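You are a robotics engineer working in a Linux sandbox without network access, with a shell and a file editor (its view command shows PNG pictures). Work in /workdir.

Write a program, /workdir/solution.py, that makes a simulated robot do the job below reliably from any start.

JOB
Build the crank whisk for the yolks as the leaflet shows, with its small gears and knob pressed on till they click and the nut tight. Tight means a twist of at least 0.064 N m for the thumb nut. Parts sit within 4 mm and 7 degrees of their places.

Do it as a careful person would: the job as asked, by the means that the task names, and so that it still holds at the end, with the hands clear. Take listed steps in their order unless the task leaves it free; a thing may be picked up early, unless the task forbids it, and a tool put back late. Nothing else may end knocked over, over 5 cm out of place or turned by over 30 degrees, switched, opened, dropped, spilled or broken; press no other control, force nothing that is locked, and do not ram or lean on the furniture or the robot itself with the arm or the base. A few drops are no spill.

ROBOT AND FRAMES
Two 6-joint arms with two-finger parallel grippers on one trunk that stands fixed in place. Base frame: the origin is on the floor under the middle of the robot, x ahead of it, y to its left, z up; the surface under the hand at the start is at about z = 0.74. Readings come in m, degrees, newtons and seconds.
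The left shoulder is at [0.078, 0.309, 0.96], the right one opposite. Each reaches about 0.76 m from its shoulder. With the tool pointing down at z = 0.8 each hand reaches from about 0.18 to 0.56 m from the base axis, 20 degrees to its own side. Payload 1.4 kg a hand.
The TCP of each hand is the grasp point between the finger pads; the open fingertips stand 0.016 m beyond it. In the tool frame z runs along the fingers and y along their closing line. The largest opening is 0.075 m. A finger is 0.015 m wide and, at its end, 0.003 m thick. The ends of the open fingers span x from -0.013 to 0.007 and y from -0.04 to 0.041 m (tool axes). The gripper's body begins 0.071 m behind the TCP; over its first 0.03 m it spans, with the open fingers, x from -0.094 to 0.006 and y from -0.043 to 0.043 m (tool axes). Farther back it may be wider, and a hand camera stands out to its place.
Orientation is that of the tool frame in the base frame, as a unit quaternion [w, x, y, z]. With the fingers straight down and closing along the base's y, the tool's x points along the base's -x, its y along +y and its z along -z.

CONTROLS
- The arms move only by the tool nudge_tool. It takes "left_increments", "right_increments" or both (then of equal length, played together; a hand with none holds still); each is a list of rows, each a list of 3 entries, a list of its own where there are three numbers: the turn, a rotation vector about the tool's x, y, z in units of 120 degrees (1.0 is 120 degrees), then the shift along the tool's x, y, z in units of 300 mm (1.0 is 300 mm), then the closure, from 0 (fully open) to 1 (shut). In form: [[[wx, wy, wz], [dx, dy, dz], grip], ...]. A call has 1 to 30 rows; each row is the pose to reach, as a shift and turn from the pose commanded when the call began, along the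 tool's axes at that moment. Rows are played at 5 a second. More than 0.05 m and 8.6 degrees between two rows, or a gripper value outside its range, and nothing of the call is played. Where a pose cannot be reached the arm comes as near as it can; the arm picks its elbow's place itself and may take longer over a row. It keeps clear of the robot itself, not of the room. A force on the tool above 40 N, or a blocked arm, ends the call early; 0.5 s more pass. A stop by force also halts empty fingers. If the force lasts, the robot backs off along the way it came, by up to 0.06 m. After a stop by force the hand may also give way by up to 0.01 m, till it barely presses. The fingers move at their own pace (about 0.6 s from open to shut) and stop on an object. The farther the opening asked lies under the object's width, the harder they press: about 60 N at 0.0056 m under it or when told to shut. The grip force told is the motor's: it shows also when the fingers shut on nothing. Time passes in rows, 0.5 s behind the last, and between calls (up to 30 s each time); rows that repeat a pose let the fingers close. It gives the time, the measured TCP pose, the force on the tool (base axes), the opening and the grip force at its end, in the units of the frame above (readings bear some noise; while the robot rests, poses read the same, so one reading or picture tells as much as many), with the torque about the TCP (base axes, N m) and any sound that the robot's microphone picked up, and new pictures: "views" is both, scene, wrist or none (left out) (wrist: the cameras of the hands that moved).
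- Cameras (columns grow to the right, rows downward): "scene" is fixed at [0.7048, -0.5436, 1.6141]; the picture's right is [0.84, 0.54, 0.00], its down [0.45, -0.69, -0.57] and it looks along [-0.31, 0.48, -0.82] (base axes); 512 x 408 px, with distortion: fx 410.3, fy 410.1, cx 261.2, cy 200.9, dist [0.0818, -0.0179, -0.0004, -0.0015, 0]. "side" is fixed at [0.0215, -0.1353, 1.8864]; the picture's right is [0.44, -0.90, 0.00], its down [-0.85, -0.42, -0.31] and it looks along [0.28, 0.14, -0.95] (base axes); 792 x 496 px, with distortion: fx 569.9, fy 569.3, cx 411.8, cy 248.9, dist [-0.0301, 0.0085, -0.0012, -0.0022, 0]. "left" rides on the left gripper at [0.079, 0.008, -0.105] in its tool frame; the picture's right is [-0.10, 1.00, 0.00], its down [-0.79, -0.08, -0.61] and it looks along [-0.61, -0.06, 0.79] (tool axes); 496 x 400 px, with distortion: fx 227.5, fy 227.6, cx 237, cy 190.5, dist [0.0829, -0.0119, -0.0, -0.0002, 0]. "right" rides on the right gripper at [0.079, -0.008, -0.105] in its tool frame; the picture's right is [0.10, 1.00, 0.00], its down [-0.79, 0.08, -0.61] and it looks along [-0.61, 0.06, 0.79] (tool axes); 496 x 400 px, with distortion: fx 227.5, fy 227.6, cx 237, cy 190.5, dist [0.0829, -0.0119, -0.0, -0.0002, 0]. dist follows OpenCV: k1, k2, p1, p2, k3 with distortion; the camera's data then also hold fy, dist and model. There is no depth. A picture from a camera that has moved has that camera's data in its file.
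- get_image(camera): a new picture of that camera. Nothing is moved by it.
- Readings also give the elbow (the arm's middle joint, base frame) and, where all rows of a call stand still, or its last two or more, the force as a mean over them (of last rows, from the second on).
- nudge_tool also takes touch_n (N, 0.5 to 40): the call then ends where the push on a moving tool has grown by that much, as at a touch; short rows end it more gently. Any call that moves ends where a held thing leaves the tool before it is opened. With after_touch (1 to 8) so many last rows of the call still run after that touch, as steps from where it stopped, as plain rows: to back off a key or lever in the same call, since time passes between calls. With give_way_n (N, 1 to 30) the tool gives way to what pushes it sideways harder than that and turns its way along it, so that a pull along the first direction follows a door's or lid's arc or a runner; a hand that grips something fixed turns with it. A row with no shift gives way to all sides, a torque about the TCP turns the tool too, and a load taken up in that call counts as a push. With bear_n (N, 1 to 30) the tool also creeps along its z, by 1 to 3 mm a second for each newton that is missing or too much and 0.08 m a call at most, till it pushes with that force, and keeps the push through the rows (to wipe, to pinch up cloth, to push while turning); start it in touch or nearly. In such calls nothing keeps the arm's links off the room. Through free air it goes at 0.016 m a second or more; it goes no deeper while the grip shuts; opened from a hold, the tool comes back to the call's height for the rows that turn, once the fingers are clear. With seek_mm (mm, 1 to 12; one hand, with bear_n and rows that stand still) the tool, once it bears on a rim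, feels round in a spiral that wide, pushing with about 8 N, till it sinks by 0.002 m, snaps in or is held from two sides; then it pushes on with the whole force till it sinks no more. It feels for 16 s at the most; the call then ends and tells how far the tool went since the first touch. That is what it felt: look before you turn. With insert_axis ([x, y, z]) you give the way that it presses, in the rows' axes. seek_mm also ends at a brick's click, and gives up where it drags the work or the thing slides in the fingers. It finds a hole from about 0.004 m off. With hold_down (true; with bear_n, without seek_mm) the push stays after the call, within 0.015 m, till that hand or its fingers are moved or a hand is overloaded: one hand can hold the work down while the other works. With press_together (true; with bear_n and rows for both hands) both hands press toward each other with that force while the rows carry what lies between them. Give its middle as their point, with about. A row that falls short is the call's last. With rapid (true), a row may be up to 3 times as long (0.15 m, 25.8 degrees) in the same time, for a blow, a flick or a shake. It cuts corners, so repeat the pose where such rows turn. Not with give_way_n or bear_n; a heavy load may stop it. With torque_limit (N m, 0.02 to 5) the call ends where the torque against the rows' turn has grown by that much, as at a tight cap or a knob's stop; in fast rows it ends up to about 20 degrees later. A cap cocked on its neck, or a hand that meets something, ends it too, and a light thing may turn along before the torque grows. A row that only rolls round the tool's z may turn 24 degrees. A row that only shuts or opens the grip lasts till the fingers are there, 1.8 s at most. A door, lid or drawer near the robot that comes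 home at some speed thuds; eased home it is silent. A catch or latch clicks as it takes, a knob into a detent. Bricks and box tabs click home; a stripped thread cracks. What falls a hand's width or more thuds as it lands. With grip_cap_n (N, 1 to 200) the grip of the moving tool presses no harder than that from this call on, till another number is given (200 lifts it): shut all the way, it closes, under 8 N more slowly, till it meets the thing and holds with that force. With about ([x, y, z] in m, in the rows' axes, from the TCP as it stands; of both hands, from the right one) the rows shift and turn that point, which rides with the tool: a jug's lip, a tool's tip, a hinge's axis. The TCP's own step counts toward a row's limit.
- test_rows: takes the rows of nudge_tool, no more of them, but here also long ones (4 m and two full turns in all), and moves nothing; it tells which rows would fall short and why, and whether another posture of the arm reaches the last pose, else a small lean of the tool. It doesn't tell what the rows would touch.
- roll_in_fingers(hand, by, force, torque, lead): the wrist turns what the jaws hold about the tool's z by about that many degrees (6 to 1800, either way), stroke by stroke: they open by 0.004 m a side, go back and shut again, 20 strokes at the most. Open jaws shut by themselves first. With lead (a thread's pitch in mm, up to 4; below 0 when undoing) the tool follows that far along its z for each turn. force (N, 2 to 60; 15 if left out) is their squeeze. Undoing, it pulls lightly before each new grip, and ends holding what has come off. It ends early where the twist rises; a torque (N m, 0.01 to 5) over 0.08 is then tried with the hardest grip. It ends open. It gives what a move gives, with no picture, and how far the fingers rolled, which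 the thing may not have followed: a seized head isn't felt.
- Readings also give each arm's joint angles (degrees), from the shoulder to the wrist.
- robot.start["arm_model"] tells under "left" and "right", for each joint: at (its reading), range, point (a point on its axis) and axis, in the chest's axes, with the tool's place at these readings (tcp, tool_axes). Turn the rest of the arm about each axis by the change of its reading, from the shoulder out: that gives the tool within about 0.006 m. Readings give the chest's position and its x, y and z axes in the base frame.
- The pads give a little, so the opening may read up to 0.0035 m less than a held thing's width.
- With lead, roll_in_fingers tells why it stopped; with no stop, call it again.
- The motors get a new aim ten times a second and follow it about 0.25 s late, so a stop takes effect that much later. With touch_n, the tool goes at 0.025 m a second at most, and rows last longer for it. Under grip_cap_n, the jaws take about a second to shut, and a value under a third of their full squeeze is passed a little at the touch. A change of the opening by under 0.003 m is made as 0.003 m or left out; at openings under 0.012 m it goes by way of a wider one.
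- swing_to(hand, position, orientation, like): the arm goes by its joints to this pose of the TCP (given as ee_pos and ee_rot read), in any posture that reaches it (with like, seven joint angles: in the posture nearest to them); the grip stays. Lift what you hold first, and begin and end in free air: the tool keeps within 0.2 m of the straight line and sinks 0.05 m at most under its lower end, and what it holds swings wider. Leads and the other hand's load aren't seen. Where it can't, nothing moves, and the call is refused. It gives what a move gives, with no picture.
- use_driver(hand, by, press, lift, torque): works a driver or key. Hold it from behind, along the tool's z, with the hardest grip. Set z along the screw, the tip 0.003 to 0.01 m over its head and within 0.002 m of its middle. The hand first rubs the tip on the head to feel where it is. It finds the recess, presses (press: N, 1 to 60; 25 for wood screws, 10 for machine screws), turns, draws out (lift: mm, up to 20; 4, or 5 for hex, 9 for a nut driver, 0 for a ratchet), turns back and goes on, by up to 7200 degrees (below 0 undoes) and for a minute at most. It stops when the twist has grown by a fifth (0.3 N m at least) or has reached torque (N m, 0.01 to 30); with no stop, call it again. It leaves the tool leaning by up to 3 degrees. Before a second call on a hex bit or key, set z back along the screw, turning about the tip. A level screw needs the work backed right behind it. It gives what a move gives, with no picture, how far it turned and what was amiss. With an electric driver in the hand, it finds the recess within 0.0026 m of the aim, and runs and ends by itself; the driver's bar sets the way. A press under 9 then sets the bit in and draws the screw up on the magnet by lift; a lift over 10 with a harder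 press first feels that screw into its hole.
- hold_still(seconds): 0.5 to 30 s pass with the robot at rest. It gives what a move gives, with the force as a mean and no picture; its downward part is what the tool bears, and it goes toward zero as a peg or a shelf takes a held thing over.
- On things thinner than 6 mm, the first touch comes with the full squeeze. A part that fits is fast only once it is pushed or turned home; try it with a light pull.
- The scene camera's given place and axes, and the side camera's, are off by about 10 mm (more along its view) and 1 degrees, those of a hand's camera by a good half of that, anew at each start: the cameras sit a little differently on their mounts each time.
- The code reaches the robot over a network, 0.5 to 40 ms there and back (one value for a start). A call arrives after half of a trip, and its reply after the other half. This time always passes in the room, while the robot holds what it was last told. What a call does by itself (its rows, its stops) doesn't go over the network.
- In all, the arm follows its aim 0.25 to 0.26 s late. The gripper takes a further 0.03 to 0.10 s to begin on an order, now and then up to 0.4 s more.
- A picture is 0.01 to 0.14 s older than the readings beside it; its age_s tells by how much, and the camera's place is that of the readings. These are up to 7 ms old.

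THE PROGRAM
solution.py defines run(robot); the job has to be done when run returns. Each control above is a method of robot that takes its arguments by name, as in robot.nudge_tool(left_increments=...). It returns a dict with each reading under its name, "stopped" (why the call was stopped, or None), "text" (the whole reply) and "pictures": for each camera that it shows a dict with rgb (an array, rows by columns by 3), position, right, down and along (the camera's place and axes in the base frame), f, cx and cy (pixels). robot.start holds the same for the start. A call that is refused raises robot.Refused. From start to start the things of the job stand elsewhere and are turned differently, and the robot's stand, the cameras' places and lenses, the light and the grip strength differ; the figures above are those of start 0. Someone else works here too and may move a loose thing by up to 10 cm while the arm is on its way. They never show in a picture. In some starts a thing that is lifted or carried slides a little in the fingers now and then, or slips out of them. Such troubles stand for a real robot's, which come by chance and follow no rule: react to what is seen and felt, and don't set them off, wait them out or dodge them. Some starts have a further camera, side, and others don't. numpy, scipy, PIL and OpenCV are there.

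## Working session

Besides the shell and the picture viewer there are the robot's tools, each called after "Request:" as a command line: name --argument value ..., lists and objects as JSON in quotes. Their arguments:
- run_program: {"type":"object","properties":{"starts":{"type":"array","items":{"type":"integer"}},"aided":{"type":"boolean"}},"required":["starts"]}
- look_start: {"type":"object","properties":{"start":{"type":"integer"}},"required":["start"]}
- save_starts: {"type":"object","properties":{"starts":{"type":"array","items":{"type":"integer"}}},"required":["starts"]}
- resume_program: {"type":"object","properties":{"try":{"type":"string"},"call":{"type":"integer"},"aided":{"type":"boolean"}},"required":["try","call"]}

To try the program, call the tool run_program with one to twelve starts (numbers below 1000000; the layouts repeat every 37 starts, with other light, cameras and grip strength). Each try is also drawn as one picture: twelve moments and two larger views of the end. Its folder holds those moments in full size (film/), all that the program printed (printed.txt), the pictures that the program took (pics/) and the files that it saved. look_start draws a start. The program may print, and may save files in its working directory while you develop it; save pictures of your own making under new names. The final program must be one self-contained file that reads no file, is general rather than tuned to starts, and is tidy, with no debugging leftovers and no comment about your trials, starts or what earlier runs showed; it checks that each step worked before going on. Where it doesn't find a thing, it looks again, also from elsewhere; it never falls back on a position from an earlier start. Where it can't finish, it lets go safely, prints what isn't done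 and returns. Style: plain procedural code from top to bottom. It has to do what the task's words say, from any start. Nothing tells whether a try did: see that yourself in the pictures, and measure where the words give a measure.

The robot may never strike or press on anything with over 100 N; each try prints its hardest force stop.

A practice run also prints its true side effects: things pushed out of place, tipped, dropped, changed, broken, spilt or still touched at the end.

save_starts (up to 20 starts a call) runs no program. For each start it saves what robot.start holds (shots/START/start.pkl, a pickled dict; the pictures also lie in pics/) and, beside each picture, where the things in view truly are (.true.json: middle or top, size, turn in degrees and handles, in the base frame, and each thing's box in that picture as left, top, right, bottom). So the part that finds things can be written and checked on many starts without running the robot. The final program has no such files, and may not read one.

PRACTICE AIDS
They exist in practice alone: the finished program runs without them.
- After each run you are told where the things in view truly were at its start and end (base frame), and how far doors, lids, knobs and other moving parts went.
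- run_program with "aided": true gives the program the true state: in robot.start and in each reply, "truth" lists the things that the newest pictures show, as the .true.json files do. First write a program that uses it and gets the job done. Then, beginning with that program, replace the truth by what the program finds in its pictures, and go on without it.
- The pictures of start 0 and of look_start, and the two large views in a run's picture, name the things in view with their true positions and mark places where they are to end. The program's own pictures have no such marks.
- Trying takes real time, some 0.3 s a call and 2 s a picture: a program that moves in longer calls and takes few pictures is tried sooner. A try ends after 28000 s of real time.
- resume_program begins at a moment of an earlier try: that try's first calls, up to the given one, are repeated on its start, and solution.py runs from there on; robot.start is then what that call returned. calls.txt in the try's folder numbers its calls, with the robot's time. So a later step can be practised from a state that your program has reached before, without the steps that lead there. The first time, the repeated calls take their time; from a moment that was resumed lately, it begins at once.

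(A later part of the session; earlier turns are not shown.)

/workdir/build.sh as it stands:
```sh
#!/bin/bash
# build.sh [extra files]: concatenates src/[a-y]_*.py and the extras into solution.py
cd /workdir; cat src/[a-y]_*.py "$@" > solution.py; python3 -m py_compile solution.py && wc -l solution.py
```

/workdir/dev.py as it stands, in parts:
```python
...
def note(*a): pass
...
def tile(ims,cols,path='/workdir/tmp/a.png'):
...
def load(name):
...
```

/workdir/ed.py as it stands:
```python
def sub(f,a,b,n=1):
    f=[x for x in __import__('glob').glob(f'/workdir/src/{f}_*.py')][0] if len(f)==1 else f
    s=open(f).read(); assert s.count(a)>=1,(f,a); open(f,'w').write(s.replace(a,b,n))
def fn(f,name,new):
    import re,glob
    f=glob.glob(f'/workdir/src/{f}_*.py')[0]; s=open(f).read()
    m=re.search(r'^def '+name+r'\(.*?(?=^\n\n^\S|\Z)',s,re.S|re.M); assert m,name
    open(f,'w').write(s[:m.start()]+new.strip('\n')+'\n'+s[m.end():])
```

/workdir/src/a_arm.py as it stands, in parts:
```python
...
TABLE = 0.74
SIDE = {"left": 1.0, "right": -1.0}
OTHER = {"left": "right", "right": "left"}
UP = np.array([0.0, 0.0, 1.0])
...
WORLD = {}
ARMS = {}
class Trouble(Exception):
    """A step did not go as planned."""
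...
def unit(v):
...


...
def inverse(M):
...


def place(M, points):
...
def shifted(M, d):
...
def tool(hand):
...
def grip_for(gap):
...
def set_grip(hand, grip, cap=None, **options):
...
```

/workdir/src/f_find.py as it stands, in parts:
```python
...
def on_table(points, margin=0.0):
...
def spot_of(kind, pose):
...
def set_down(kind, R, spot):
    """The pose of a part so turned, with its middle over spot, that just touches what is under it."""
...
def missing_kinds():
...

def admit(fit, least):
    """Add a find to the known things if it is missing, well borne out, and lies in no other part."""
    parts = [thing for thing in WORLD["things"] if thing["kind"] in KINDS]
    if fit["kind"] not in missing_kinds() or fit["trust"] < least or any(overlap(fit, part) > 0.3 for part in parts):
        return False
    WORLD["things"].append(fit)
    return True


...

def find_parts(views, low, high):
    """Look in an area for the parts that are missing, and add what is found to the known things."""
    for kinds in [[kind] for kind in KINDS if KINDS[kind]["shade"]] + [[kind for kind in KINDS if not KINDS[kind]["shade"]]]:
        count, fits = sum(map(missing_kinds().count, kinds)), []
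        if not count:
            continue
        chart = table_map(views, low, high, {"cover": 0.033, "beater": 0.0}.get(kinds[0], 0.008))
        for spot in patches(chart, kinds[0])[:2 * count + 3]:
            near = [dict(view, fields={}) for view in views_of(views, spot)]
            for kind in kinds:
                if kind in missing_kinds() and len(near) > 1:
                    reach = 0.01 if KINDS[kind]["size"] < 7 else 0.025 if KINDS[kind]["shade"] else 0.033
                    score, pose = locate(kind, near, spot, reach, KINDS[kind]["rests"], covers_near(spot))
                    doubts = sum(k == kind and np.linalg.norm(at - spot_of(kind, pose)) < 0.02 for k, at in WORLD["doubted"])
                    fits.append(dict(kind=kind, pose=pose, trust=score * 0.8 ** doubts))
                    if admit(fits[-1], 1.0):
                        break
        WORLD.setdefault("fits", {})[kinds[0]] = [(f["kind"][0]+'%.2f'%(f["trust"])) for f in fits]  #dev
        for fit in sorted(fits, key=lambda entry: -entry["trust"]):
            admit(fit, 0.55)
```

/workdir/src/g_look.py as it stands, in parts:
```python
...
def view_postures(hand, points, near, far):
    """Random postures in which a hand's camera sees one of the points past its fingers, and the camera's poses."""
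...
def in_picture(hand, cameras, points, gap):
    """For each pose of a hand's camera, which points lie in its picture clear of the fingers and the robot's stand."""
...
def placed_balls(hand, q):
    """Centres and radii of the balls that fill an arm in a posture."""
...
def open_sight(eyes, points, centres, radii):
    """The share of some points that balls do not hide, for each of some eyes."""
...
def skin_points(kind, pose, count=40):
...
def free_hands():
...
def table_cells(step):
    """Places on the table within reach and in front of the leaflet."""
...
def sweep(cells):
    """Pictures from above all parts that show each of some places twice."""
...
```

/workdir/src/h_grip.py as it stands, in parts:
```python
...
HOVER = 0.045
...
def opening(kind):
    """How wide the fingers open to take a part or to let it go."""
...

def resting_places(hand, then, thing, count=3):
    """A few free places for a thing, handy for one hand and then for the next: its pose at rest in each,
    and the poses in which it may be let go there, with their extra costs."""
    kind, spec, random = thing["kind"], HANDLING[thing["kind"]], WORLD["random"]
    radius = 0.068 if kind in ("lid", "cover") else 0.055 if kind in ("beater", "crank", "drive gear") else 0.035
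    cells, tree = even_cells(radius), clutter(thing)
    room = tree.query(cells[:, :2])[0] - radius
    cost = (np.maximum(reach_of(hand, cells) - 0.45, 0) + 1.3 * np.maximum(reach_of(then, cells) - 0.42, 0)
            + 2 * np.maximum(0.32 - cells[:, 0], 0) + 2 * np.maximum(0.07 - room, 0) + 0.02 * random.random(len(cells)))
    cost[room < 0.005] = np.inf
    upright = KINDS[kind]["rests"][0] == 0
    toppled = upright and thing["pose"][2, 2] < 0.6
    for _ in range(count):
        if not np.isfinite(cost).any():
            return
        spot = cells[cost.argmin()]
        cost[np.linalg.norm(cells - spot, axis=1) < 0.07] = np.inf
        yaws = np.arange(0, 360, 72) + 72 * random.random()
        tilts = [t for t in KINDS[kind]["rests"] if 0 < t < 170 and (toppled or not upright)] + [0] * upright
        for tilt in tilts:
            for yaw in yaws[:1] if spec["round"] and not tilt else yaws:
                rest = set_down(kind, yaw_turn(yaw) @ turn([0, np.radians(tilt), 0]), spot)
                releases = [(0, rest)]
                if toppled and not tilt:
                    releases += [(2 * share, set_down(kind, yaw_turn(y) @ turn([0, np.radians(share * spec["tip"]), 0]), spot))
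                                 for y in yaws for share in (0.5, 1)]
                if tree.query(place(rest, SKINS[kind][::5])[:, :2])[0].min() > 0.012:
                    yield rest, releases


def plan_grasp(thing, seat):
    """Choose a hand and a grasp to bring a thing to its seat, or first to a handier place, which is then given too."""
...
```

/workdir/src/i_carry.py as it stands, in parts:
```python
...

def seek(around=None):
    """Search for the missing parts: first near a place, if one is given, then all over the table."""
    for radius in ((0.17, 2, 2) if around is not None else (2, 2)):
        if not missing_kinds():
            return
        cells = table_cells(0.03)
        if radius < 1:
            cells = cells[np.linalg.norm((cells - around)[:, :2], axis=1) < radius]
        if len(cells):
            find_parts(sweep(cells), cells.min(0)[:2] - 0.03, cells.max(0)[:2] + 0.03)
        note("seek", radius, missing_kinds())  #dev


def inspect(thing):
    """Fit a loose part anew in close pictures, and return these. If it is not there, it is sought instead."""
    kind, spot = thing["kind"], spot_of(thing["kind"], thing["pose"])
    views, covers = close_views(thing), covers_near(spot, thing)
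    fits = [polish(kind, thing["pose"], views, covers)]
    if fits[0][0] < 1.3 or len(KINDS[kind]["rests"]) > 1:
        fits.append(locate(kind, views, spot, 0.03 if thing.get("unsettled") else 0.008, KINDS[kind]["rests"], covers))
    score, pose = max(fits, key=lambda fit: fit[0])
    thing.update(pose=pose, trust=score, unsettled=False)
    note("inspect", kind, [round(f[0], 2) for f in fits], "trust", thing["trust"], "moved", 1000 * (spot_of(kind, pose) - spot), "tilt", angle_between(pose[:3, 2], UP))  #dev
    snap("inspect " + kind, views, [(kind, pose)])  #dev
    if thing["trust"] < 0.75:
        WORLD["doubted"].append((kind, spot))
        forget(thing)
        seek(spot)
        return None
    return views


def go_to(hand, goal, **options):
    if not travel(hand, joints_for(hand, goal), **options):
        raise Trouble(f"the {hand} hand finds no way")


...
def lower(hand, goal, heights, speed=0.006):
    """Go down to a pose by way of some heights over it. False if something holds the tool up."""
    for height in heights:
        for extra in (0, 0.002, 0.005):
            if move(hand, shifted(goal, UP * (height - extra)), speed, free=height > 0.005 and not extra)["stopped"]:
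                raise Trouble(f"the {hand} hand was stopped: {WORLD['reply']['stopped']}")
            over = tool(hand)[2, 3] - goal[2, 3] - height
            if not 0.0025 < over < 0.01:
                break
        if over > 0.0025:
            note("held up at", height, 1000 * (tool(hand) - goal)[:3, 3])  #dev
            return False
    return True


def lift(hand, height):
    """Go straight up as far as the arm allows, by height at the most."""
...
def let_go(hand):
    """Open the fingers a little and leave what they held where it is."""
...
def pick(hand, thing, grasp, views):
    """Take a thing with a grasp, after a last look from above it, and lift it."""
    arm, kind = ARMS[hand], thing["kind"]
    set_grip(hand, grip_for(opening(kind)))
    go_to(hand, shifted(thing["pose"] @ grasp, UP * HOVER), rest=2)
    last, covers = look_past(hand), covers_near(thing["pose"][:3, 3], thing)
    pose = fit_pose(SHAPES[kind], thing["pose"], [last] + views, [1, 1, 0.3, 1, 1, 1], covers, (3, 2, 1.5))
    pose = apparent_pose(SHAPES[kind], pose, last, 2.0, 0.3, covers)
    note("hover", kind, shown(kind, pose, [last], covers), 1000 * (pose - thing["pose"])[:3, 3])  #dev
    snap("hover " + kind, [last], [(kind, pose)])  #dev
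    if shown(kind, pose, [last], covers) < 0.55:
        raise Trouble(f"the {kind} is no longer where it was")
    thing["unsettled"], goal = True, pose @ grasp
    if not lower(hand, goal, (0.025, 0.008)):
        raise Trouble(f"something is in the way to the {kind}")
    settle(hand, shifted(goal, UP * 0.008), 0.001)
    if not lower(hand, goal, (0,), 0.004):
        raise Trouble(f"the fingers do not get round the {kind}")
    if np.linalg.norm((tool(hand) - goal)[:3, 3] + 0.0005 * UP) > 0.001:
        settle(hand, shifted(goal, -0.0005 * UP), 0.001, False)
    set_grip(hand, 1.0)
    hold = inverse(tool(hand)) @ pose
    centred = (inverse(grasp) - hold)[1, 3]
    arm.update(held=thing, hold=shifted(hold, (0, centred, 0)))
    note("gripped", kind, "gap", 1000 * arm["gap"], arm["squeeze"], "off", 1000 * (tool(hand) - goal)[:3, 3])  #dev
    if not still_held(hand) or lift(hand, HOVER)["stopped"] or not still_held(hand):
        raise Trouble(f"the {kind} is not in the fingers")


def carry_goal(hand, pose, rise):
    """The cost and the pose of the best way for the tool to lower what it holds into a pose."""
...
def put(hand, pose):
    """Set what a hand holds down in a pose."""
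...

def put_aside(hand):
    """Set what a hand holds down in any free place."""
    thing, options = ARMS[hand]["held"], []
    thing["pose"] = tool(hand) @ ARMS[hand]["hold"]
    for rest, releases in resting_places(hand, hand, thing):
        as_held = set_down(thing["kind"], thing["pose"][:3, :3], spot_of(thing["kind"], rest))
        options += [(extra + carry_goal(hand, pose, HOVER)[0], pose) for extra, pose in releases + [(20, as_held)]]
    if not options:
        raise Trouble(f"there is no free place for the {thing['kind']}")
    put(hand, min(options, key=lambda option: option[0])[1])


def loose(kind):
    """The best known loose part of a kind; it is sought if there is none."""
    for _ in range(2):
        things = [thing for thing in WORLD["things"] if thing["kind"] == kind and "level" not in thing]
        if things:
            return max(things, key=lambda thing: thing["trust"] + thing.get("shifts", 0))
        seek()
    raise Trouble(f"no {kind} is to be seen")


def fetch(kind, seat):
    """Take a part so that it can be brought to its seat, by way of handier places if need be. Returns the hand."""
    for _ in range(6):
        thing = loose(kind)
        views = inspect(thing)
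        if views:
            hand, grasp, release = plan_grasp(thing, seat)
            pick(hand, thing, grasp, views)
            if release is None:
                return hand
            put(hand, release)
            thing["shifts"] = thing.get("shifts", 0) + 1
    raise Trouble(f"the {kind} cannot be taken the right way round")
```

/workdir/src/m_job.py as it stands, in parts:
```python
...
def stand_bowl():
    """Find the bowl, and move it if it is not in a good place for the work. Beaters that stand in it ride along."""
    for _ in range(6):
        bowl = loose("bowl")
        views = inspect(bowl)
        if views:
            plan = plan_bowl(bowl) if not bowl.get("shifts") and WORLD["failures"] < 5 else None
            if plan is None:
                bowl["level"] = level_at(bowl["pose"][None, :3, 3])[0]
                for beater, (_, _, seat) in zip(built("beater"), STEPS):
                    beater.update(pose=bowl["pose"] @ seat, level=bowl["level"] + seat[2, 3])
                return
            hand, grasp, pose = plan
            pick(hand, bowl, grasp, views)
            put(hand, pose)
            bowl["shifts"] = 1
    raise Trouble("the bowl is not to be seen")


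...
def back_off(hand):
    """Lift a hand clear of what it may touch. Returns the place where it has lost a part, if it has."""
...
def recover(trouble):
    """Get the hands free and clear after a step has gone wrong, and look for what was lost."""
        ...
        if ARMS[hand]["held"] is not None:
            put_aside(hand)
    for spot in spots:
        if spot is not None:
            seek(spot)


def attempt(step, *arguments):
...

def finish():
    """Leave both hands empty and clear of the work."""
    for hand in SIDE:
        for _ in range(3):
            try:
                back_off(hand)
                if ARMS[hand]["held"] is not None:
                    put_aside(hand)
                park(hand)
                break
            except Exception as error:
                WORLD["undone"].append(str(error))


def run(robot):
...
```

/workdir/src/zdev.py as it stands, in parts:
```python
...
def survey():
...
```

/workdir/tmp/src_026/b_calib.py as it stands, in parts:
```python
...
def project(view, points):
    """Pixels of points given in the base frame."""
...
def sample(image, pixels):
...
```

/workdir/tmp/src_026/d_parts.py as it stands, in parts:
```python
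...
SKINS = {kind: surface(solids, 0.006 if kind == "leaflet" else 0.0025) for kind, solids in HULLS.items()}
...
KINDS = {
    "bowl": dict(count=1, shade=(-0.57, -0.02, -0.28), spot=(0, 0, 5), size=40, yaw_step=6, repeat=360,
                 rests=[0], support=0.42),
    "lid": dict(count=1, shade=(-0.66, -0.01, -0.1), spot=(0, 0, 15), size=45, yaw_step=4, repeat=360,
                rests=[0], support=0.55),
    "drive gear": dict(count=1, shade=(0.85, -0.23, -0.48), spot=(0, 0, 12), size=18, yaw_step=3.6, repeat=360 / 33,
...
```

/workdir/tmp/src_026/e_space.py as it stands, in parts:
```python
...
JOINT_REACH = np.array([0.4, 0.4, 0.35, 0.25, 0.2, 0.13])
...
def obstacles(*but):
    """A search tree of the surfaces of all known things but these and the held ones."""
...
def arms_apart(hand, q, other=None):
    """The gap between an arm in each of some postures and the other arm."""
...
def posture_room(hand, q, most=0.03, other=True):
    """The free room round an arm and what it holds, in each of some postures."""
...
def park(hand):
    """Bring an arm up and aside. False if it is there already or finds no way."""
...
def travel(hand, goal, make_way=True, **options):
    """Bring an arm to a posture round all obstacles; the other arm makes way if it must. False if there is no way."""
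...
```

```bash
cd /workdir && ./B 027 && W=170 ./L 027_start2 | head -120
```

```text
== 027_start2 [1186 507s]
[231 223s] TROUBLE the whisk is not where it was ['line_up']
[247 238s] find whisk [ 23.7  -15.85   0.32]
[255 239s] TROUBLE no camera can get a view ['line_up', 'watch', 'peer']
[352 334s] TROUBLE the fingers do not get round the beater ['fetch', 'pick']
[443 368s] TROUBLE the whisk is not where it was ['line_up']
[459 381s] find whisk [-0.79  0.28  0.44]
[1181 506s] lid twist -0.642 0.859
== 027_start7 [939 352s]
[930 352s] lid twist 0.02 0.995
== 027_start10 [826 318s]
[820 318s] lid twist -0.602 0.876
== 027_start11 [894 330s]
[472 270s] TROUBLE the cover is not in the fingers ['fetch', 'pick']
[888 330s] lid twist 1.534 0.887
== 027_start12 [948 352s]
[941 352s] lid twist 1.345 0.876
== 027_start13 [835 377s]
[279 274s] TROUBLE the small gear is no longer where it was ['fetch', 'pick']
[828 377s] lid twist -0.875 0.883
== 027_start14 [874 344s]
[868 344s] lid twist 0.12 0.808
== 027_start15 [997 357s]
[556 281s] TROUBLE the cover is not in the fingers ['fetch', 'pick']
[991 357s] lid twist 0.218 0.709
== 027_start16 [414 255s]
[247 208s] TROUBLE something is in the way to the beater ['fetch', 'pick']
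[269 215s] TROUBLE the beater is not in the fingers ['fetch', 'pick']
[303 225s] TROUBLE the beater is not in the fingers ['fetch', 'pick']
[326 234s] TROUBLE something is in the way to the beater ['fetch', 'pick']
[336 237s] TROUBLE something is in the way to the beater ['fetch', 'pick']
[346 242s] TROUBLE something is in the way to the beater ['fetch', 'pick']
[368 246s] TROUBLE the beater is not in the fingers ['fetch', 'pick']
[402 254s] TROUBLE the left hand finds no way ['line_up', 'go_to']
== 027_start2
[102 24s] > nudge right hand out of reach, approached as far as the arm can: row 6 (row 6: the arm would meet the robot's body; short by 0.017 m and 4.0 degrees)
[102 24s] REACH right [77. 32. 8. -44. -40. 58.] 0.022 0.118 [84. 33. 14. -57. -45. 54.]
[102 49s] survey 47 0.275
[103 178s] CHECKPOINT survey
[109 180s] inspect bowl [1.17, 1.19] trust 1.193 moved [-0.76 -0.94 0.08] tilt 0.086
[109 195s] place 0.431 0.931 [0.4 -0.09] 90.0
[109 198s] place 0.437 0.437 [0.39 0.25] -83.72
[113 200s] inspect beater [0.91, 0.79] trust 0.911 moved [-0.45 -0.18 0.19] tilt 113.188
[113 203s] plan beater left direct inf cost 8.902 lean -96 take 0.427 own 3.774 stage
[117 203s] hover beater 1.671 [1.56 1.23 0.07]
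[124 203s] gripped beater gap 4.5 60.2 off [0.46 -0.94 -0.79]
[129 204s] put beater [-0.09 0.21 -1.51] gap 4.5
[135 204s] inspect beater [1.58] trust 1.577 moved [1.55 -1.64 0.48] tilt 106.291
[135 206s] plan beater left direct 6.874 cost 6.874 lean 72 take 2.14 own 3.491 
[138 206s] hover beater 1.498 [0.33 0.29 -1.07]
[148 206s] gripped beater gap 4.5 60.0 off [0.04 0.4 0.15]
[154 208s] base bowl 1.179 [0.42 0.73 0.59] [[-0.3, 0.1, -0.3], [-0.1, 0.1, -0.1]]
[154 209s] hold beater 1.575 [-1.18 0.23 4.08 1.07 -2.52 0.05]
[154 209s] room [11.02 11.02] [11.35] 0.85
[159 209s] CHECKPOINT over beater
[162 210s] base bowl 1.071 [-0.13 -0.02 0.23] [[0.4, 1.0, -0.4], [0.0, 0.0, 0.1]]
[162 210s] hold beater 1.204 [-0.05 -0.6 0.03 -0.58 0.08 -0.42]
[162 210s] change [-0.45 -0.14 0.02 0.03 0.2 0.46]
[170 210s] sink -1.0 0.542 [0.28 -0.3 ]
[174 211s] base bowl 0.979 [-0.05 -0.71 -0.77] [[-0.3, 1.8, -0.4], [0.0, 0.3, 0.5]]
[174 211s] hold beater 1.095 [-0.38 -0.27 1.09 1.2 -0.46 -0.31]
[174 211s] insert error [0.76 -0.67 0.98 0. ]
[182 213s] base bowl 1.062 [0.01 0.77 0.21] [[-0.6, 0.1, -0.4], [0.2, -0.4, 0.5]]
[182 213s] check beater 1.042 [2.24 -1.61 0.88 0. ]
[182 213s] CHECKPOINT before beater
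[184 214s] > nudge left hand out of reach, approached as far as the arm can: row 10 (row 10: the arm would meet the other arm; short by 0.027 m and 2.0 degrees)
[184 214s] REACH left [6. 32. -13. -44. -18. -15.] 0.177 -0.02 [3. 47. -19. -49. -22. -20.]
[190 215s] inspect beater [0.37, 1.04] trust 1.04 moved [-1.78 0.44 0.13] tilt 105.557
[190 218s] plan beater left direct inf cost 8.524 lean 114 take 0.65 own 5.002 stage
[193 218s] hover beater 0.761 [0.42 1.21 0.04]
[201 218s] gripped beater gap 4.8 59.5 off [0.13 -0.34 -1.27]
[206 218s] put beater [0.52 0.57 0.9 ] gap 4.8
[212 218s] inspect beater [1.32] trust 1.321 moved [0.9 1.4 -1.43] tilt 105.68
[212 220s] plan beater left direct 5.298 cost 5.298 lean 66 take 1.346 own 3.09 
[215 220s] hover beater 1.478 [1.89 0.4 -0.49]
[224 221s] gripped beater gap 4.8 60.1 off [-0.07 0.54 -0.29]
[231 222s] base bowl 0.229 [0.08 -1.21 -3.15] [[0.2, 0.1, 0.1], [0.9, -2.1, -3.6]]
[231 223s] hold beater 1.273 [-1.06 -0.11 1.61 -34.78 -3.15 -16.73]
[231 223s] TROUBLE the whisk is not where it was ['attempt', 'fit_part', 'line_up']
[247 238s] find whisk [23.7 -15.85 0.32]
[252 239s] base bowl 0.981 [-0.05 -0.37 -0.34] [[1.1, 0.8, 0.9], [-0.2, -0.5, 0.2]]
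[255 239s] TROUBLE no camera can get a view ['attempt', 'fit_part', 'line_up', 'watch', 'peer']
[262 240s] put beater [1.1 1.11 0.4 ] gap 4.8
[269 243s] inspect beater [-0.01, 0.18] trust 0.178 moved [6.33 36.26 -24.82] tilt 90.392
[278 257s] seek 0.17 []
[282 259s] inspect beater [0.44, 0.53] trust 0.534 moved [-5.67 -2.54 -4.91] tilt 99.83
[291 279s] seek 0.17 []
[295 281s] inspect beater [0.24, 0.34] trust 0.344 moved [13.46 -22.59 0.89] tilt 89.692
[303 300s] seek 0.17 []
[307 302s] inspect beater [0.19, 0.45] trust 0.446 moved [-5.84 -7.61 -0.51] tilt 112.994
[317 325s] seek 0.17 []
[323 326s] inspect beater [0.84, 0.86] trust 0.855 moved [-0.18 0.3 0.74] tilt 105.219
[323 329s] plan beater left direct inf cost 9.449 lean 126 take 1.559 own 5.795 stage
[326 329s] hover beater 0.996 [1.91 -0.58 -0.2 ]
[332 329s] gripped beater gap 4.5 60.1 off [-0.21 -0.08 -0.32]
[337 329s] put beater [0.36 0.09 1.34] gap 4.5
[343 332s] inspect beater [0.73, 1.52] trust 1.523 moved [-5.77 -0.25 -2.01] tilt 105.612
[343 334s] plan beater left direct 6.359 cost 6.359 lean 66 take 2.705 own 2.995 
[346 334s] hover beater 1.54 [2.41 -2.77 -2.69]
[352 334s] held up at 0 [-0.75 0.45 3.37]
[352 334s] TROUBLE the fingers do not get round the beater ['attempt', 'fit_part', 'fetch', 'pick']
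[359 335s] inspect beater [1.48] trust 1.478 moved [0.72 -2.54 0.29] tilt 105.261
[359 336s] plan beater left direct 6.498 cost 6.498 lean 72 take 2.585 own 2.787 
[363 336s] hover beater 1.696 [1.66 0.03 -1.14]
[375 337s] gripped beater gap 4.5 59.8 off [0.34 0.19 1.43]
[382 338s] base bowl 0.979 [0.29 0.43 0.59] [[-0.7, 0.7, 0.6], [-0.1, 0.2, -0.5]]
[382 339s] hold beater 1.456 [0.01 -0.95 2.32 -0.49 -0.2 -0.59]
[382 339s] room [15.02 15.05] [4.47] 1.061
[389 339s] CHECKPOINT over beater
[392 341s] base bowl 0.926 [0.17 -0.74 -0.88] [[-1.0, -0.2, 0.4], [-0.1, 0.7, -0.5]]
[392 341s] hold beater 1.049 [-0.27 0.49 0.67 0.2 0.66 0.74]
[392 341s] change [0.13 1.56 0.01 0.11 0.92 0.47]
[396 342s] base bowl 0.945 [-0.58 -0.09 0.03] [[-0.4, 0.0, 0.3], [0.8, 0.4, 0.1]]
[396 343s] hold beater 1.078 [0.37 0.49 -0.91 0.59 -0.33 0.53]
[396 343s] change [-0.5 -0.09 -0.02 0.45 -0.09 -0.75]
[406 343s] sink -1.0 -0.816 [0.01 0.51]
[410 344s] base bowl 0.895 [0.25 0.25 0.26] [[-0.9, -0.2, 0.5], [0.5, 0.4, -0.2]]
[410 345s] hold beater 0.936 [-0.06 -0.2 0.54 -0.14 0.3 -0.19]
[410 345s] insert error [1.23 -0.75 0.23 0. ]
[417 346s] base bowl 0.702 [0.52 0.46 0.51] [[-0.2, -0.1, 0.5], [-0.6, -0.4, 0.8]]
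[417 346s] check beater 0.993 [1.55 -0.81 0.54 0. ]
[417 346s] CHECKPOINT before lid
[422 352s] inspect lid [1.25, 1.28] trust 1.281 moved [-0.8 0.17 -1.82] tilt 1.647
[422 365s] plan lid left direct 2.092 cost 2.092 lean 24 take 0.5 own 1.153 
[425 366s] hover lid 1.289 [1.3 -0.86 0.85]
[435 366s] gripped lid gap 9.2 60.0 off [-1.9 -1.05 -2.38]
[443 367s] base bowl 0.329 [0.02 -0.1 -1.35] [[0.5, -0.9, 0.3], [-0.1, -0.0, 0.1]]
[443 368s] hold lid 1.198 [0.43 -0.31 1.01 0.88 -0.3 0.61]
[443 368s] TROUBLE the whisk is not where it was ['attempt', 'fit_part', 'line_up']
[459 381s] find whisk [-0.79 0.28 0.44]
[464 383s] base bowl 0.849 [-0.21 -0.2 -0.65] [[-0.2, -0.3, 0.7], [0.4, 0.3, 1.3]]
[471 385s] base bowl 0.592 [-0. 0.37 -0.09] [[-0.2, -1.2, 0.3], [-0.2, -0.2, 0.6]]
[471 386s] hold lid 1.211 [-0.54 1.38 -0.46 -1.03 -0.55 -0.56]
[471 387s] room [50.09 43.68] [12.] 0.443
[474 387s] CHECKPOINT over lid
[480 388s] base bowl 0.591 [0.7 0.11 -0.81] [[-0.3, 1.4, -0.0], [-0.0, -0.1, 0.4]]
[480 389s] hold lid 1.257 [-0.69 -2. -0.22 0.31 -0.04 -0.06]
[480 389s] change [-0.44 -2.16 0.46 -0.31 0.01 0.74]
[483 390s] base bowl 0.617 [0.14 -0.13 0.68] [[-1.3, 0.0, -0.7], [-0.2, -0.1, 0.4]]
[483 391s] hold lid 1.218 [-0.44 1.06 0.49 -0.33 0.05 -0.29]
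[483 391s] change [0.62 1.08 -0.26 0.21 0.03 -0.29]
[487 392s] base bowl 0.62 [-0.2 -0.09 -0.46] [[-0.8, -0.9, -0.4], [-0.0, -0.2, 0.6]]
[487 393s] hold lid 1.189 [0.01 -0.47 0.57 0.35 -0.12 0.12]
[487 393s] change [0.34 -0.41 -0.53 -0.3 -0.09 0.21]
[497 393s] sink 1.0 1.149 [1. -0.24]
[501 394s] base bowl 0.755 [1.09 -0.36 -0.89] [[0.0, 0.0, 0.0], [0.1, -0.2, 0.2]]
[501 394s] hold lid 1.275 [0.58 -0.3 -0.63 -0.03 0.5 -0.07]
[501 394s] insert error [1.77 0.13 0.61 0.84]
[508 396s] base bowl 0.945 [-1.12 -0.46 -0.74] [[-0.4, -0.2, 0.5], [-0.5, 0.9, -0.6]]
[508 396s] check lid 1.182 [1.09 -0.99 0.74 1.68]
[508 396s] CHECKPOINT before small gear
[514 400s] inspect small gear [1.54, 1.54] trust 1.544 moved [-0.14 -1.11 -0.01] tilt 0.02
[514 402s] plan small gear left direct 3.63 cost 3.63 lean 0 take 0.906 own 1.755 
[517 402s] hover small gear 1.675 [0.33 1.48 -0.52]
```

```bash
cd /workdir && cp -r src tmp/src_027 && cat > t.py <<'EOF'
from ed import *
# wider and stricter local searches
sub('f','def find_parts(views, low, high):\n    """Look in an area for the parts that are missing, and add what is found to the known things."""',
 'def find_parts(views, low, high, least=0.55, tries=3):\n    """Look in an area for the parts that are missing, and add what is found with some least trust to the known things."""')
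sub('f','[:2 * count + 3]:','[:2 * count + tries]:')
sub('f','            admit(fit, 0.55)','            admit(fit, least)')
fn('i','seek','''
def seek(around=None):
    """Search for the missing parts: first near a place, if one is given, then all over the table."""
    for radius, least in ((0.17, 0.75), (2, 0.7), (2, 0.55))[around is None:]:
        if not missing_kinds():
            return
        cells = table_cells(0.03)
        if radius < 1:
            cells = cells[np.linalg.norm((cells - around)[:, :2], axis=1) < radius]
        if len(cells):
            find_parts(sweep(cells), cells.min(0)[:2] - 0.03, cells.max(0)[:2] + 0.03, least, 7)
        note("seek", radius, missing_kinds())  #dev
''')
sub('i','def go_to(','''def loose_parts():
    held = [id(arm["held"]) for arm in ARMS.values()]
    return [thing for thing in WORLD["things"] if thing["kind"] in KINDS and "level" not in thing and id(thing) not in held]


def recheck(point, reach, but=None):
    """Look again at the loose parts that may have been moved to within reach of a point. True if all lie as known."""
    unmoved = True
    for thing in loose_parts():
        kind, spot = thing["kind"], spot_of(thing["kind"], thing["pose"])
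        distance = np.linalg.norm((skin_points(kind, thing["pose"]) - point)[:, :2], axis=1).min()
        if thing is not but and distance < reach + 0.1 and WORLD["reply"]["time_s"] > thing.get("seen", 0) + 150:
            unmoved &= inspect(thing) is not None and np.linalg.norm(spot_of(kind, thing["pose"]) - spot) < 0.008
    return unmoved


def go_to(''')
sub('i','thing.update(pose=pose, trust=score, unsettled=False)','thing.update(pose=pose, trust=score, unsettled=False, seen=WORLD["reply"]["time_s"])')
EOF
python3 t.py; grep -n "time_s" runs/027_start7/calls.txt | head -3; head -5 runs/027_start7/calls.txt; sed -n '100,135p' runs/027_start7/calls.txt | cut -c1-150; tail -2 runs/027_start7/calls.txt | cut -c1-150
```

```text
1 3.8 s nudge_tool
2 9.1 s nudge_tool
3 9.1 s get_image
4 11.2 s nudge_tool
5 11.2 s get_image
100 189.9 s get_image
101 215.4 s get_image
102 248.5 s nudge_tool
103 251.7 s nudge_tool
104 251.7 s get_image
105 255.3 s nudge_tool
106 258.7 s nudge_tool
107 258.7 s get_image
108 262.4 s nudge_tool
109 267.2 s nudge_tool
110 272.1 s nudge_tool
111 272.1 s get_image
112 274.6 s nudge_tool
113 276.5 s nudge_tool
114 277.8 s nudge_tool
115 279.2 s nudge_tool
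116 280.7 s nudge_tool
117 282.0 s nudge_tool
118 283.5 s nudge_tool
119 285.7 s nudge_tool
120 290.7 s nudge_tool
121 292.8 s nudge_tool
122 294.5 s nudge_tool
123 296.1 s nudge_tool
124 297.8 s nudge_tool
125 300.3 s nudge_tool
126 303.4 s nudge_tool
127 303.4 s get_image
128 307.3 s nudge_tool
129 307.3 s get_image
130 320.9 s nudge_tool
131 320.9 s get_image
132 326.2 s nudge_tool
133 331.1 s nudge_tool
134 331.1 s get_image
135 335.6 s nudge_tool
938 1989.4 s get_image
939 1989.5 s get_image
```

```bash
cd /workdir && cat > t.py <<'EOF'
from ed import *
fn('i','recheck','''
def recheck(point, reach, but=None, age=150):
    """Look again at the loose parts that may have been moved to within reach of a point, unless they were seen
    less than some seconds ago. True if all lie as known."""
    unmoved = True
    for thing in loose_parts():
        kind, spot = thing["kind"], spot_of(thing["kind"], thing["pose"])
        distance = np.linalg.norm((skin_points(kind, thing["pose"]) - point)[:, :2], axis=1).min()
        if thing is not but and distance < reach + 0.1 and WORLD["reply"]["time_s"] >= thing.get("seen", -age) + age:
            unmoved &= inspect(thing) is not None and np.linalg.norm(spot_of(kind, thing["pose"]) - spot) < 0.008
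    return unmoved


def room_for(thing, pose):
    """Whether a place meant for a thing is still as free as it was thought to be."""
    middle = spot_of(thing["kind"], pose)
    return recheck(middle, np.linalg.norm((skin_points(thing["kind"], pose) - middle)[:, :2], axis=1).max(), thing)
''')
sub('i','''    for height in heights:
        for extra''','''    WORLD["place"] = goal[:3, 3]
    for height in heights:
        for extra''')
sub('i','''    set_grip(hand, 1.0)
    hold = inverse(tool(hand)) @ pose''','''    if np.linalg.norm((tool(hand) - goal)[:3, 3]) > 0.004:
        raise Trouble(f"something pushes the fingers off the {kind}")
    set_grip(hand, 1.0)
    if np.linalg.norm((tool(hand) - goal)[:3, 3]) > 0.008:
        set_grip(hand, grip_for(opening(kind)))
        raise Trouble(f"the fingers have met something other than the {kind}")
    hold = inverse(tool(hand)) @ pose''')
fn('i','put_aside','''
def put_aside(hand):
    """Set what a hand holds down in any free place."""
    thing = ARMS[hand]["held"]
    for _ in range(2):
        thing["pose"], options = tool(hand) @ ARMS[hand]["hold"], []
        for rest, releases in resting_places(hand, hand, thing, 4, 0.12):
            as_held = set_down(thing["kind"], thing["pose"][:3, :3], spot_of(thing["kind"], rest))
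            releases += [(extra + 3, shifted(pose, UP * 0.005)) for extra, pose in releases] + [(20, as_held)]
            options += [(extra + carry_goal(hand, pose, HOVER)[0], pose) for extra, pose in releases]
        if not options:
            raise Trouble(f"there is no free place for the {thing['kind']}")
        pose = min(options, key=lambda option: option[0])[1]
        if not free_hands() or WORLD["failures"] > 4 or room_for(thing, pose):
            break
    put(hand, pose)


def put_here(hand):
    """Lower what a hand holds till something bears it, and let it go."""
    arm = ARMS[hand]
    drop = place(tool(hand) @ arm["hold"], SKINS[arm["held"]["kind"]])[:, 2].min() - TABLE
    lower(hand, shifted(tool(hand), -UP * drop), np.arange(0, drop, 0.005)[::-1])
    let_go(hand)
    lift(hand, HOVER)
''')
fn('i','loose','''
def loose(kind):
    """The best known loose part of a kind; it is sought if there is none."""
    for _ in range(2):
        things = [thing for thing in loose_parts() if thing["kind"] == kind]
        if things:
            return max(things, key=lambda thing: thing["trust"] + thing.get("shifts", 0))
        seek()
    raise Trouble(f"no {kind} is to be seen")
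''')
fn('i','fetch','''
def fetch(kind, seat):
    """Take a part so that it can be brought to its seat, by way of handier places if need be. Returns the hand."""
    for _ in range(8):
        thing = loose(kind)
        WORLD["place"] = spot_of(kind, thing["pose"])
        views = inspect(thing)
        if views:
            hand, grasp, release = plan_grasp(thing, seat)
            if release is None:
                pick(hand, thing, grasp, views)
                return hand
            if room_for(thing, release):
                pick(hand, thing, grasp, views)
                put(hand, release)
                thing["shifts"] = thing.get("shifts", 0) + 1
    raise Trouble(f"the {kind} cannot be taken the right way round")
''')
sub('h','def resting_places(hand, then, thing, count=3):\n    """A few free places for a thing, handy for one hand and then for the next: its pose at rest in each,\n    and the poses in which it may be let go there, with their extra costs."""',
 'def resting_places(hand, then, thing, count, border=0.06):\n    """A few free places for a thing, handy for one hand and then for the next, and some border away from the table\'s\n    edges: its pose at rest in each, and the poses in which it may be let go there, with their extra costs."""')
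sub('h','''    cost[room < 0.005] = np.inf''','''    cost += 0.1 * ~on_table(cells, border)
    cost[room < 0.005] = np.inf''')
sub('m','''            pick(hand, bowl, grasp, views)
            put(hand, pose)
            bowl["shifts"] = 1''','''            if room_for(bowl, pose):
                pick(hand, bowl, grasp, views)
                put(hand, pose)
                bowl["shifts"] = 1''')
sub('m','''    for spot in spots:
        if spot is not None:
            seek(spot)''','''    for spot in spots:
        if spot is not None:
            seek(spot)
    if "place" in WORLD:
        recheck(WORLD.pop("place"), 0.03, age=60)''')
fn('m','finish','''
def finish():
    """Leave both hands empty and clear of the work."""
    for hand in SIDE:
        for set_free in (put_aside, put_aside, put_here):
            try:
                back_off(hand)
                if ARMS[hand]["held"] is not None:
                    set_free(hand)
                park(hand)
                break
            except Exception as error:
                WORLD["undone"].append(str(error))
''')
fn('g','peer','''
def viewpoints(hands, points, distance, slope, unlike, subject, beside):
    """The best few hands and postures for seeing some points from about some distance."""
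    middle, options = (points.min(0) + points.max(0)) / 2, []
    others = obstacles(subject).data
    others = others[(np.linalg.norm(others - middle, axis=1) < distance) & (others[:, 2] > points[:, 2].min() + 0.01)]
    others = others[::max(1, len(others) // 300)]
    for hand in hands:
        q, cameras = view_postures(hand, np.tile(middle, (2500, 1)), distance, 1.7 * distance)
        sight = middle - cameras[:, :3, 3]
        length = np.linalg.norm(sight, axis=1)
        merit = distance / length / (1 + ((np.degrees(np.arcsin(-sight[:, 2] / length)) - slope) / 25) ** 2)
        merit *= in_picture(hand, cameras, points, ARMS[hand]["gap"]).mean(1) ** 3
        merit /= 1 + 0.4 * np.linalg.norm((q - ARMS[hand]["q"]) * JOINT_REACH, axis=1)
        if unlike is not None:
            merit *= 0.15 + np.cross(unit(sight * (1, 1, 0)), unit((middle - unlike[:3, 3]) * (1, 1, 0)))[:, 2] ** 2
        for other in beside:
            merit *= arms_apart(hand, q, other) > 0.015
        best = np.argsort(-merit)[:min(250, np.count_nonzero(merit))]
        best = best[posture_room(hand, q[best], other=False) > 0.015][:60]
        centres, radii = placed_balls(OTHER[hand], beside[0]) if len(beside) else (np.zeros((0, 3)), np.zeros(0))
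        shares = open_sight(cameras[best, :3, 3], points, np.r_[centres, others], np.r_[radii, np.full(len(others), 0.002)])
        options += [(-merit[k] * (0.05 + share) ** 1.5, hand, k, q[k]) for k, share in zip(best, shares)]
    return [(hand, q) for _, hand, _, q in sorted(options)[:6]]


def peer(hands, points, distance, slope, unlike=None, subject=None, beside=()):
    """Bring the best placed free camera to see some points, and return its hand.

    slope is the wanted angle of the view under the level; unlike is a camera whose view this one
    should cross; beside are postures of the other arm to keep clear of.
    """
    for scale in (1, 1.3, 1.7):
        for hand, q in viewpoints(hands, points, scale * distance, slope, unlike, subject, beside):
            if travel(hand, q, make_way=not len(beside), rest=2):
                return hand
        note("  no view", scale, hands)  #dev
    raise Trouble("no camera can get a view")
''')
EOF
python3 t.py && ./build.sh src/zdev.py; grep -n "resting_places" src/*.py; W=200 ./L 027_start12 | grep -n "crank\|JUDGE\|turn 0\|tighten" | head -30; for i in 2 7 10 11 12 13 14 15; do grep -h JUDGE runs/027_start$i/log.txt | grep -o "('arm'[^)]*)"; done
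```

```text
2675 solution.py
src/h_grip.py:124:def resting_places(hand, then, thing, count, border=0.06):
src/h_grip.py:173:        for rest, releases in resting_places(hand, then, thing, count):
src/i_carry.py:184:        for rest, releases in resting_places(hand, hand, thing, 4, 0.12):
167:[567 299s] CHECKPOINT before crank
168:[571 300s] inspect crank [1.38] trust 1.384 moved [0.49 0.09 0.01] tilt 0.019
169:[571 304s] plan crank right direct 3.455 cost 3.455 lean 48 take 0.606 own 2.253 
170:[574 305s] hover crank 1.297 [0.07 0.07 0.14]
171:[584 305s] gripped crank gap 28.9 52.1 off [0.22 0.17 -0.78]
173:[590 307s] hold crank 1.148 [0.07 0.38 0.18 0.36 -0.43 -0.33]
175:[592 308s] CHECKPOINT over crank
177:[598 309s] hold crank 0.992 [0.65 -0.17 -0.41 -0.35 2.29 0.82]
180:[604 311s] hold crank 1.214 [-0.71 0.01 0.7 -0.09 -1.79 -0.79]
183:[610 313s] hold crank 1.158 [0.11 -0.17 0.43 0.53 -0.46 0. ]
187:[623 315s] hold crank 1.197 [-0.2 0.73 -0.41 -0.53 0.79 0.27]
190:[629 317s] check crank 1.172 [0.89 0.13 2.95 0.94]
212:[692 336s] turn 0 0 12 0.04 -0.9 None 
237:[810 337s] tighten -83.054 0.03 [-0.4, 0.3, 18.9] 
238:[815 337s] tighten -82.554 0.04 [0.9, 0.4, 19.4] 
239:[820 337s] tighten -82.054 0.07 [1.0, -0.3, 18.8] 
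240:[825 337s] tighten -81.554 0.075 [0.6, 0.4, 19.6] 
243:[834 337s] tighten -79.968 0.017 [0.1, 0.8, 19.2] 
244:[839 337s] tighten -79.468 0.073 [-1.2, 1.0, 17.8] 
245:[844 337s] tighten -78.968 0.09 [-0.7, 0.4, 18.4] 
246:[849 337s] tighten -78.468 0.143 [0.6, -0.2, 19.0] 
254:[882 343s] base crank 0.931 [2. 0.29 -5.49] [[0.4, 0.8, -0.7], [-0.1, 0.1, 0.5]]
258:[887 344s] base crank 0.912 [0.27 -0.24 -2.71] [[0.5, 0.7, -0.8], [-0.3, 0.3, 0.8]]
263:[904 345s] base crank 1.072 [-0.69 0.15 0.23] [[-0.3, -1.2, -1.5], [-0.1, 0.2, -0.2]]
266:[912 346s] base crank 1.227 [0.25 -1.82 -1.48] [[2.2, 0.8, 1.0], [-0.3, 0.1, 0.3]]
273:[931 348s] base crank 1.239 [0.19 0.49 -0.27] [[-0.2, 0.0, 0.0], [0.1, 0.6, -1.3]]
277:[941 352s] lid twist 1.345 0.876 [('beating', 32.0), ('gear li', 33.0), ('crank a', -37.0), ('thumb n', 137.0)]
278:[948 352s] JUDGE ('beate', 22, -16, 56, 136, 1) ('beate', -21, -16, 56, -21, 1) ('lid', -27, -1, 117, 1, 0) ('gear', 0, 23, 119, 55, 0) ('cover', 1, -3, 110, 1, 0) ('arm', 9, 0, 138, -69, 2) ('gear', 
('arm', 10, 2, 138, -68, 2)
('arm', 11, 3, 138, -64, 2)
('arm', 11, 3, 138, -62, 2)
('arm', 9, 3, 138, -67, 2)
('arm', 9, 0, 138, -69, 2)
('arm', 11, 3, 138, -66, 2)
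('arm', 12, 2, 138, -62, 2)
('arm', 11, 3, 138, -64, 2)
```

View /workdir/start0/pics/000_scene.png

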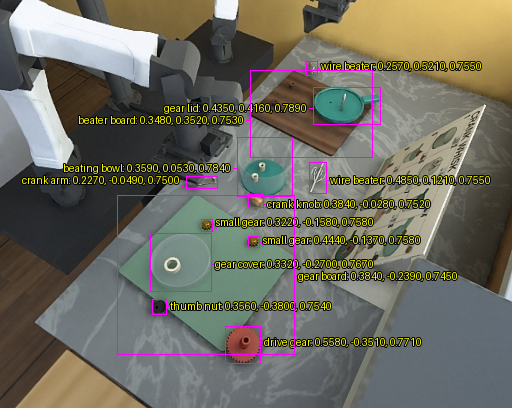

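```bash
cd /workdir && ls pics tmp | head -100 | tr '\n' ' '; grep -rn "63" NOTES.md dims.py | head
```

```text
pics:  tmp: a.png b.png free0.pkl free11.pkl free23.pkl gl.pkl m.png match0.pkl match11.pkl match23.pkl pl.txt prof src_025 src_026 src_027 top.txt 
```

```bash
cd /workdir && cat dev.py | head -50; ls runs | tr '\n' ' ' | cut -c1-1500; ls runs/027_start7 | head -30; ls runs/027_start7/film
```

```text
import glob,pickle,time,sys,os
for _f in sorted(glob.glob('/workdir/src/[a-y]_*.py')): exec(compile(open(_f).read(),_f,'exec'))
np.set_printoptions(precision=2,suppress=True,linewidth=170)
WORLD.update(floor=TABLE,random=np.random.default_rng(0),things=[],doubted=[],failures=0)
def note(*a): pass
def snap(*a,**k): pass
def reset():
    for h in SIDE: ARMS[h]=dict(errors=ERROR_MEAN.copy(),held=None)
def bgr(im): return cv2.cvtColor(im,cv2.COLOR_RGB2BGR)
def tile(ims,cols,path='/workdir/tmp/a.png'):
    H=max(i.shape[0] for i in ims); W=max(i.shape[1] for i in ims); rows=(len(ims)+cols-1)//cols
    M=np.zeros((rows*H,cols*W,3),np.uint8)
    for k,i in enumerate(ims): M[k//cols*H:k//cols*H+i.shape[0],k%cols*W:k%cols*W+i.shape[1]]=i if i.ndim==3 else i[...,None]
    cv2.imwrite(path,bgr(M))
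def show_err(h):
    e=ARMS[h]['errors']; sc=np.r_[[1000]*3,[57.3]*9,[1000]*3,[57.3]*7,1]; at=0 if h=='left' else 23
    print(h,e*sc); print('  +-',np.sqrt(np.diag(WORLD['doubt']))[at:at+23]*sc)
def virt(v,P,size,px=300,gamma=.75):
    """upright virtual pinhole view centred on P"""
    eye=v['camera'][:3,3]; d=unit(P-eye); r=unit(np.cross(d,UP)); dn=np.cross(d,r); a=(np.arange(px)-px/2+.5)*size/px
    uv=project(v,P+a[None,:,None]*r+a[:,None,None]*dn).astype(np.float32)
    im=cv2.remap(v['rgb'],uv,None,cv2.INTER_CUBIC); im=(255*(im/255)**gamma).astype(np.uint8)
    def to(Q):
        X=np.asarray(Q)-eye; X=X/(X@d)[...,None]*np.linalg.norm(P-eye); return np.stack([X@r,X@dn],-1)*px/size+px/2-.5
    return im,to
def overlay(v,solids,pose,size,px=300,covers=(),centre=None,label=''):
    P,_=part_edges(solids,pose,v,covers); c=(P.min(0)+P.max(0))/2 if centre is None else centre
    im,to=virt(v,c,size,px)
    for p in to(P): cv2.circle(im,tuple(np.round(p*8).astype(int)),6,(255,0,255),-1,cv2.LINE_AA,3)
    cv2.putText(im,label,(3,12),0,.4,(255,255,0)); return im
def load(name):
    D=pickle.load(open(name,'rb')); V,tr,E=D[:3]; reset()
    for h in SIDE: ARMS[h]['errors']=E[h][0] if isinstance(E[h],tuple) else E[h]; ARMS[h]['mount']=None
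    for v in V: v['clear']=clear_area(v); v.setdefault('tag','survey')
    return V,tr
import gzip
def unsnap(f):
    V,items,things,table,tr=pickle.load(gzip.open(f))
    for v in V: v['rgb']=cv2.imdecode(v['rgb'],1); v['clear']=v['clear'].astype(np.float32)
    WORLD.update(things=things,table=table,doubted=[],failures=0); return V,items,tr
def true_pose(kind,tr):
    name,off={'bowl':('beating bowl',(0,0,.044)),'lid':('gear lid',(-.0267,0,.0393)),'crank':('crank arm',(.025,0,.01))}[kind]
    T=[t for t in tr if t['name']==name]
    if not T: return None
    R=yaw_turn(T[0]['yaw']); return frame(R,np.array(T[0]['centre'])-R@off)
def unck(run,call):
    W,A,T=pickle.load(open(f'/workdir/runs/{run}/ck_{call}.pkl','rb')); WORLD.update(W); ARMS.update(A); WORLD.setdefault('failures',0); WORLD.pop('trees',None)
003_start1 004_start0 005_start0 005_start11 005_start23 006_start11 006_start28 006_start35 007_start0 007_start2 007_start35 008_start1 008_start12 008_start15 008_start19 008_start22 008_start25 008_start3 008_start30 008_start33 008_start4 008_start7 008_start9 009_start0 009_start1 010_start15 010_start3 011_start1 011_start23 012_start1 012_start23 013_start1 014_start1 015_start1 016_start1 017_start1 018_start1 019_start1 020_start1 021_start1 022_start1 023_start1 024_start1 025_start2 025_start3 025_start4 025_start5 025_start6 025_start7 026_start2 026_start3 026_start6 026_start7 026_start8 026_start9 027_start10 027_start11 027_start12 027_start13 027_start14 027_start15 027_start16 027_start2 027_start7 
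calls.txt
ck_101.pkl
ck_156.pkl
ck_181.pkl
ck_233.pkl
ck_260.pkl
ck_285.pkl
ck_323.pkl
ck_374.pkl
ck_400.pkl
ck_425.pkl
ck_463.pkl
ck_494.pkl
ck_531.pkl
ck_560.pkl
ck_586.pkl
ck_610.pkl
ck_633.pkl
ck_686.pkl
ck_848.pkl
ck_871.pkl
ck_917.pkl
film
film.png
log.txt
mass.txt
pics
printed.txt
s0107_inspectbowl.jpg
s0107_inspectbowl.pgz
00_0s.png
01_57s.png
02_97s.png
03_190s.png
04_360s.png
05_555s.png
06_765s.png
07_1054s.png
08_1300s.png
09_1603s.png
10_1875s.png
11_1989s.png
```

```bash
cd /workdir && cat > t.py <<'EOF'
from dev import *
ims=[]
for run in ('027_start7','027_start12','027_start10'):
    V,tr=load(f'/workdir/runs/{run}/survey.pkl')
    W,A,T=pickle.load(open(sorted(glob.glob(f'/workdir/runs/{run}/ck_*.pkl'))[0],'rb'))
    M=[t for t in W['things'] if t['kind']=='leaflet'][0]['pose']
    x,y=np.meshgrid(np.linspace(-.21,.21,1000),np.linspace(.285,0,680)); P=place(M,np.stack([x,y,0*x],-1))
    best=[]
    for v in V:
        uv=project(v,P[::20,::20]); c=sample(v['clear'],uv); d=P[::20,::20]-v['camera'][:3,3]
        best.append(((c*np.abs(unit(d)@M[:3,2])/(d**2).sum(-1)*((d@v['camera'][:3,2])>0)).mean(),len(best)))
    v=V[max(best)[1]]; print(max(best))
    ims.append(cv2.remap(v['rgb'],project(v,P).astype(np.float32),None,cv2.INTER_CUBIC))
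tile(ims[:2],1)
EOF
python3 t.py
```

```text
(np.float64(3.0038881250439866), 43)
(np.float64(2.2066644433703573), 46)
(np.float64(6.78078787929562), 35)
```

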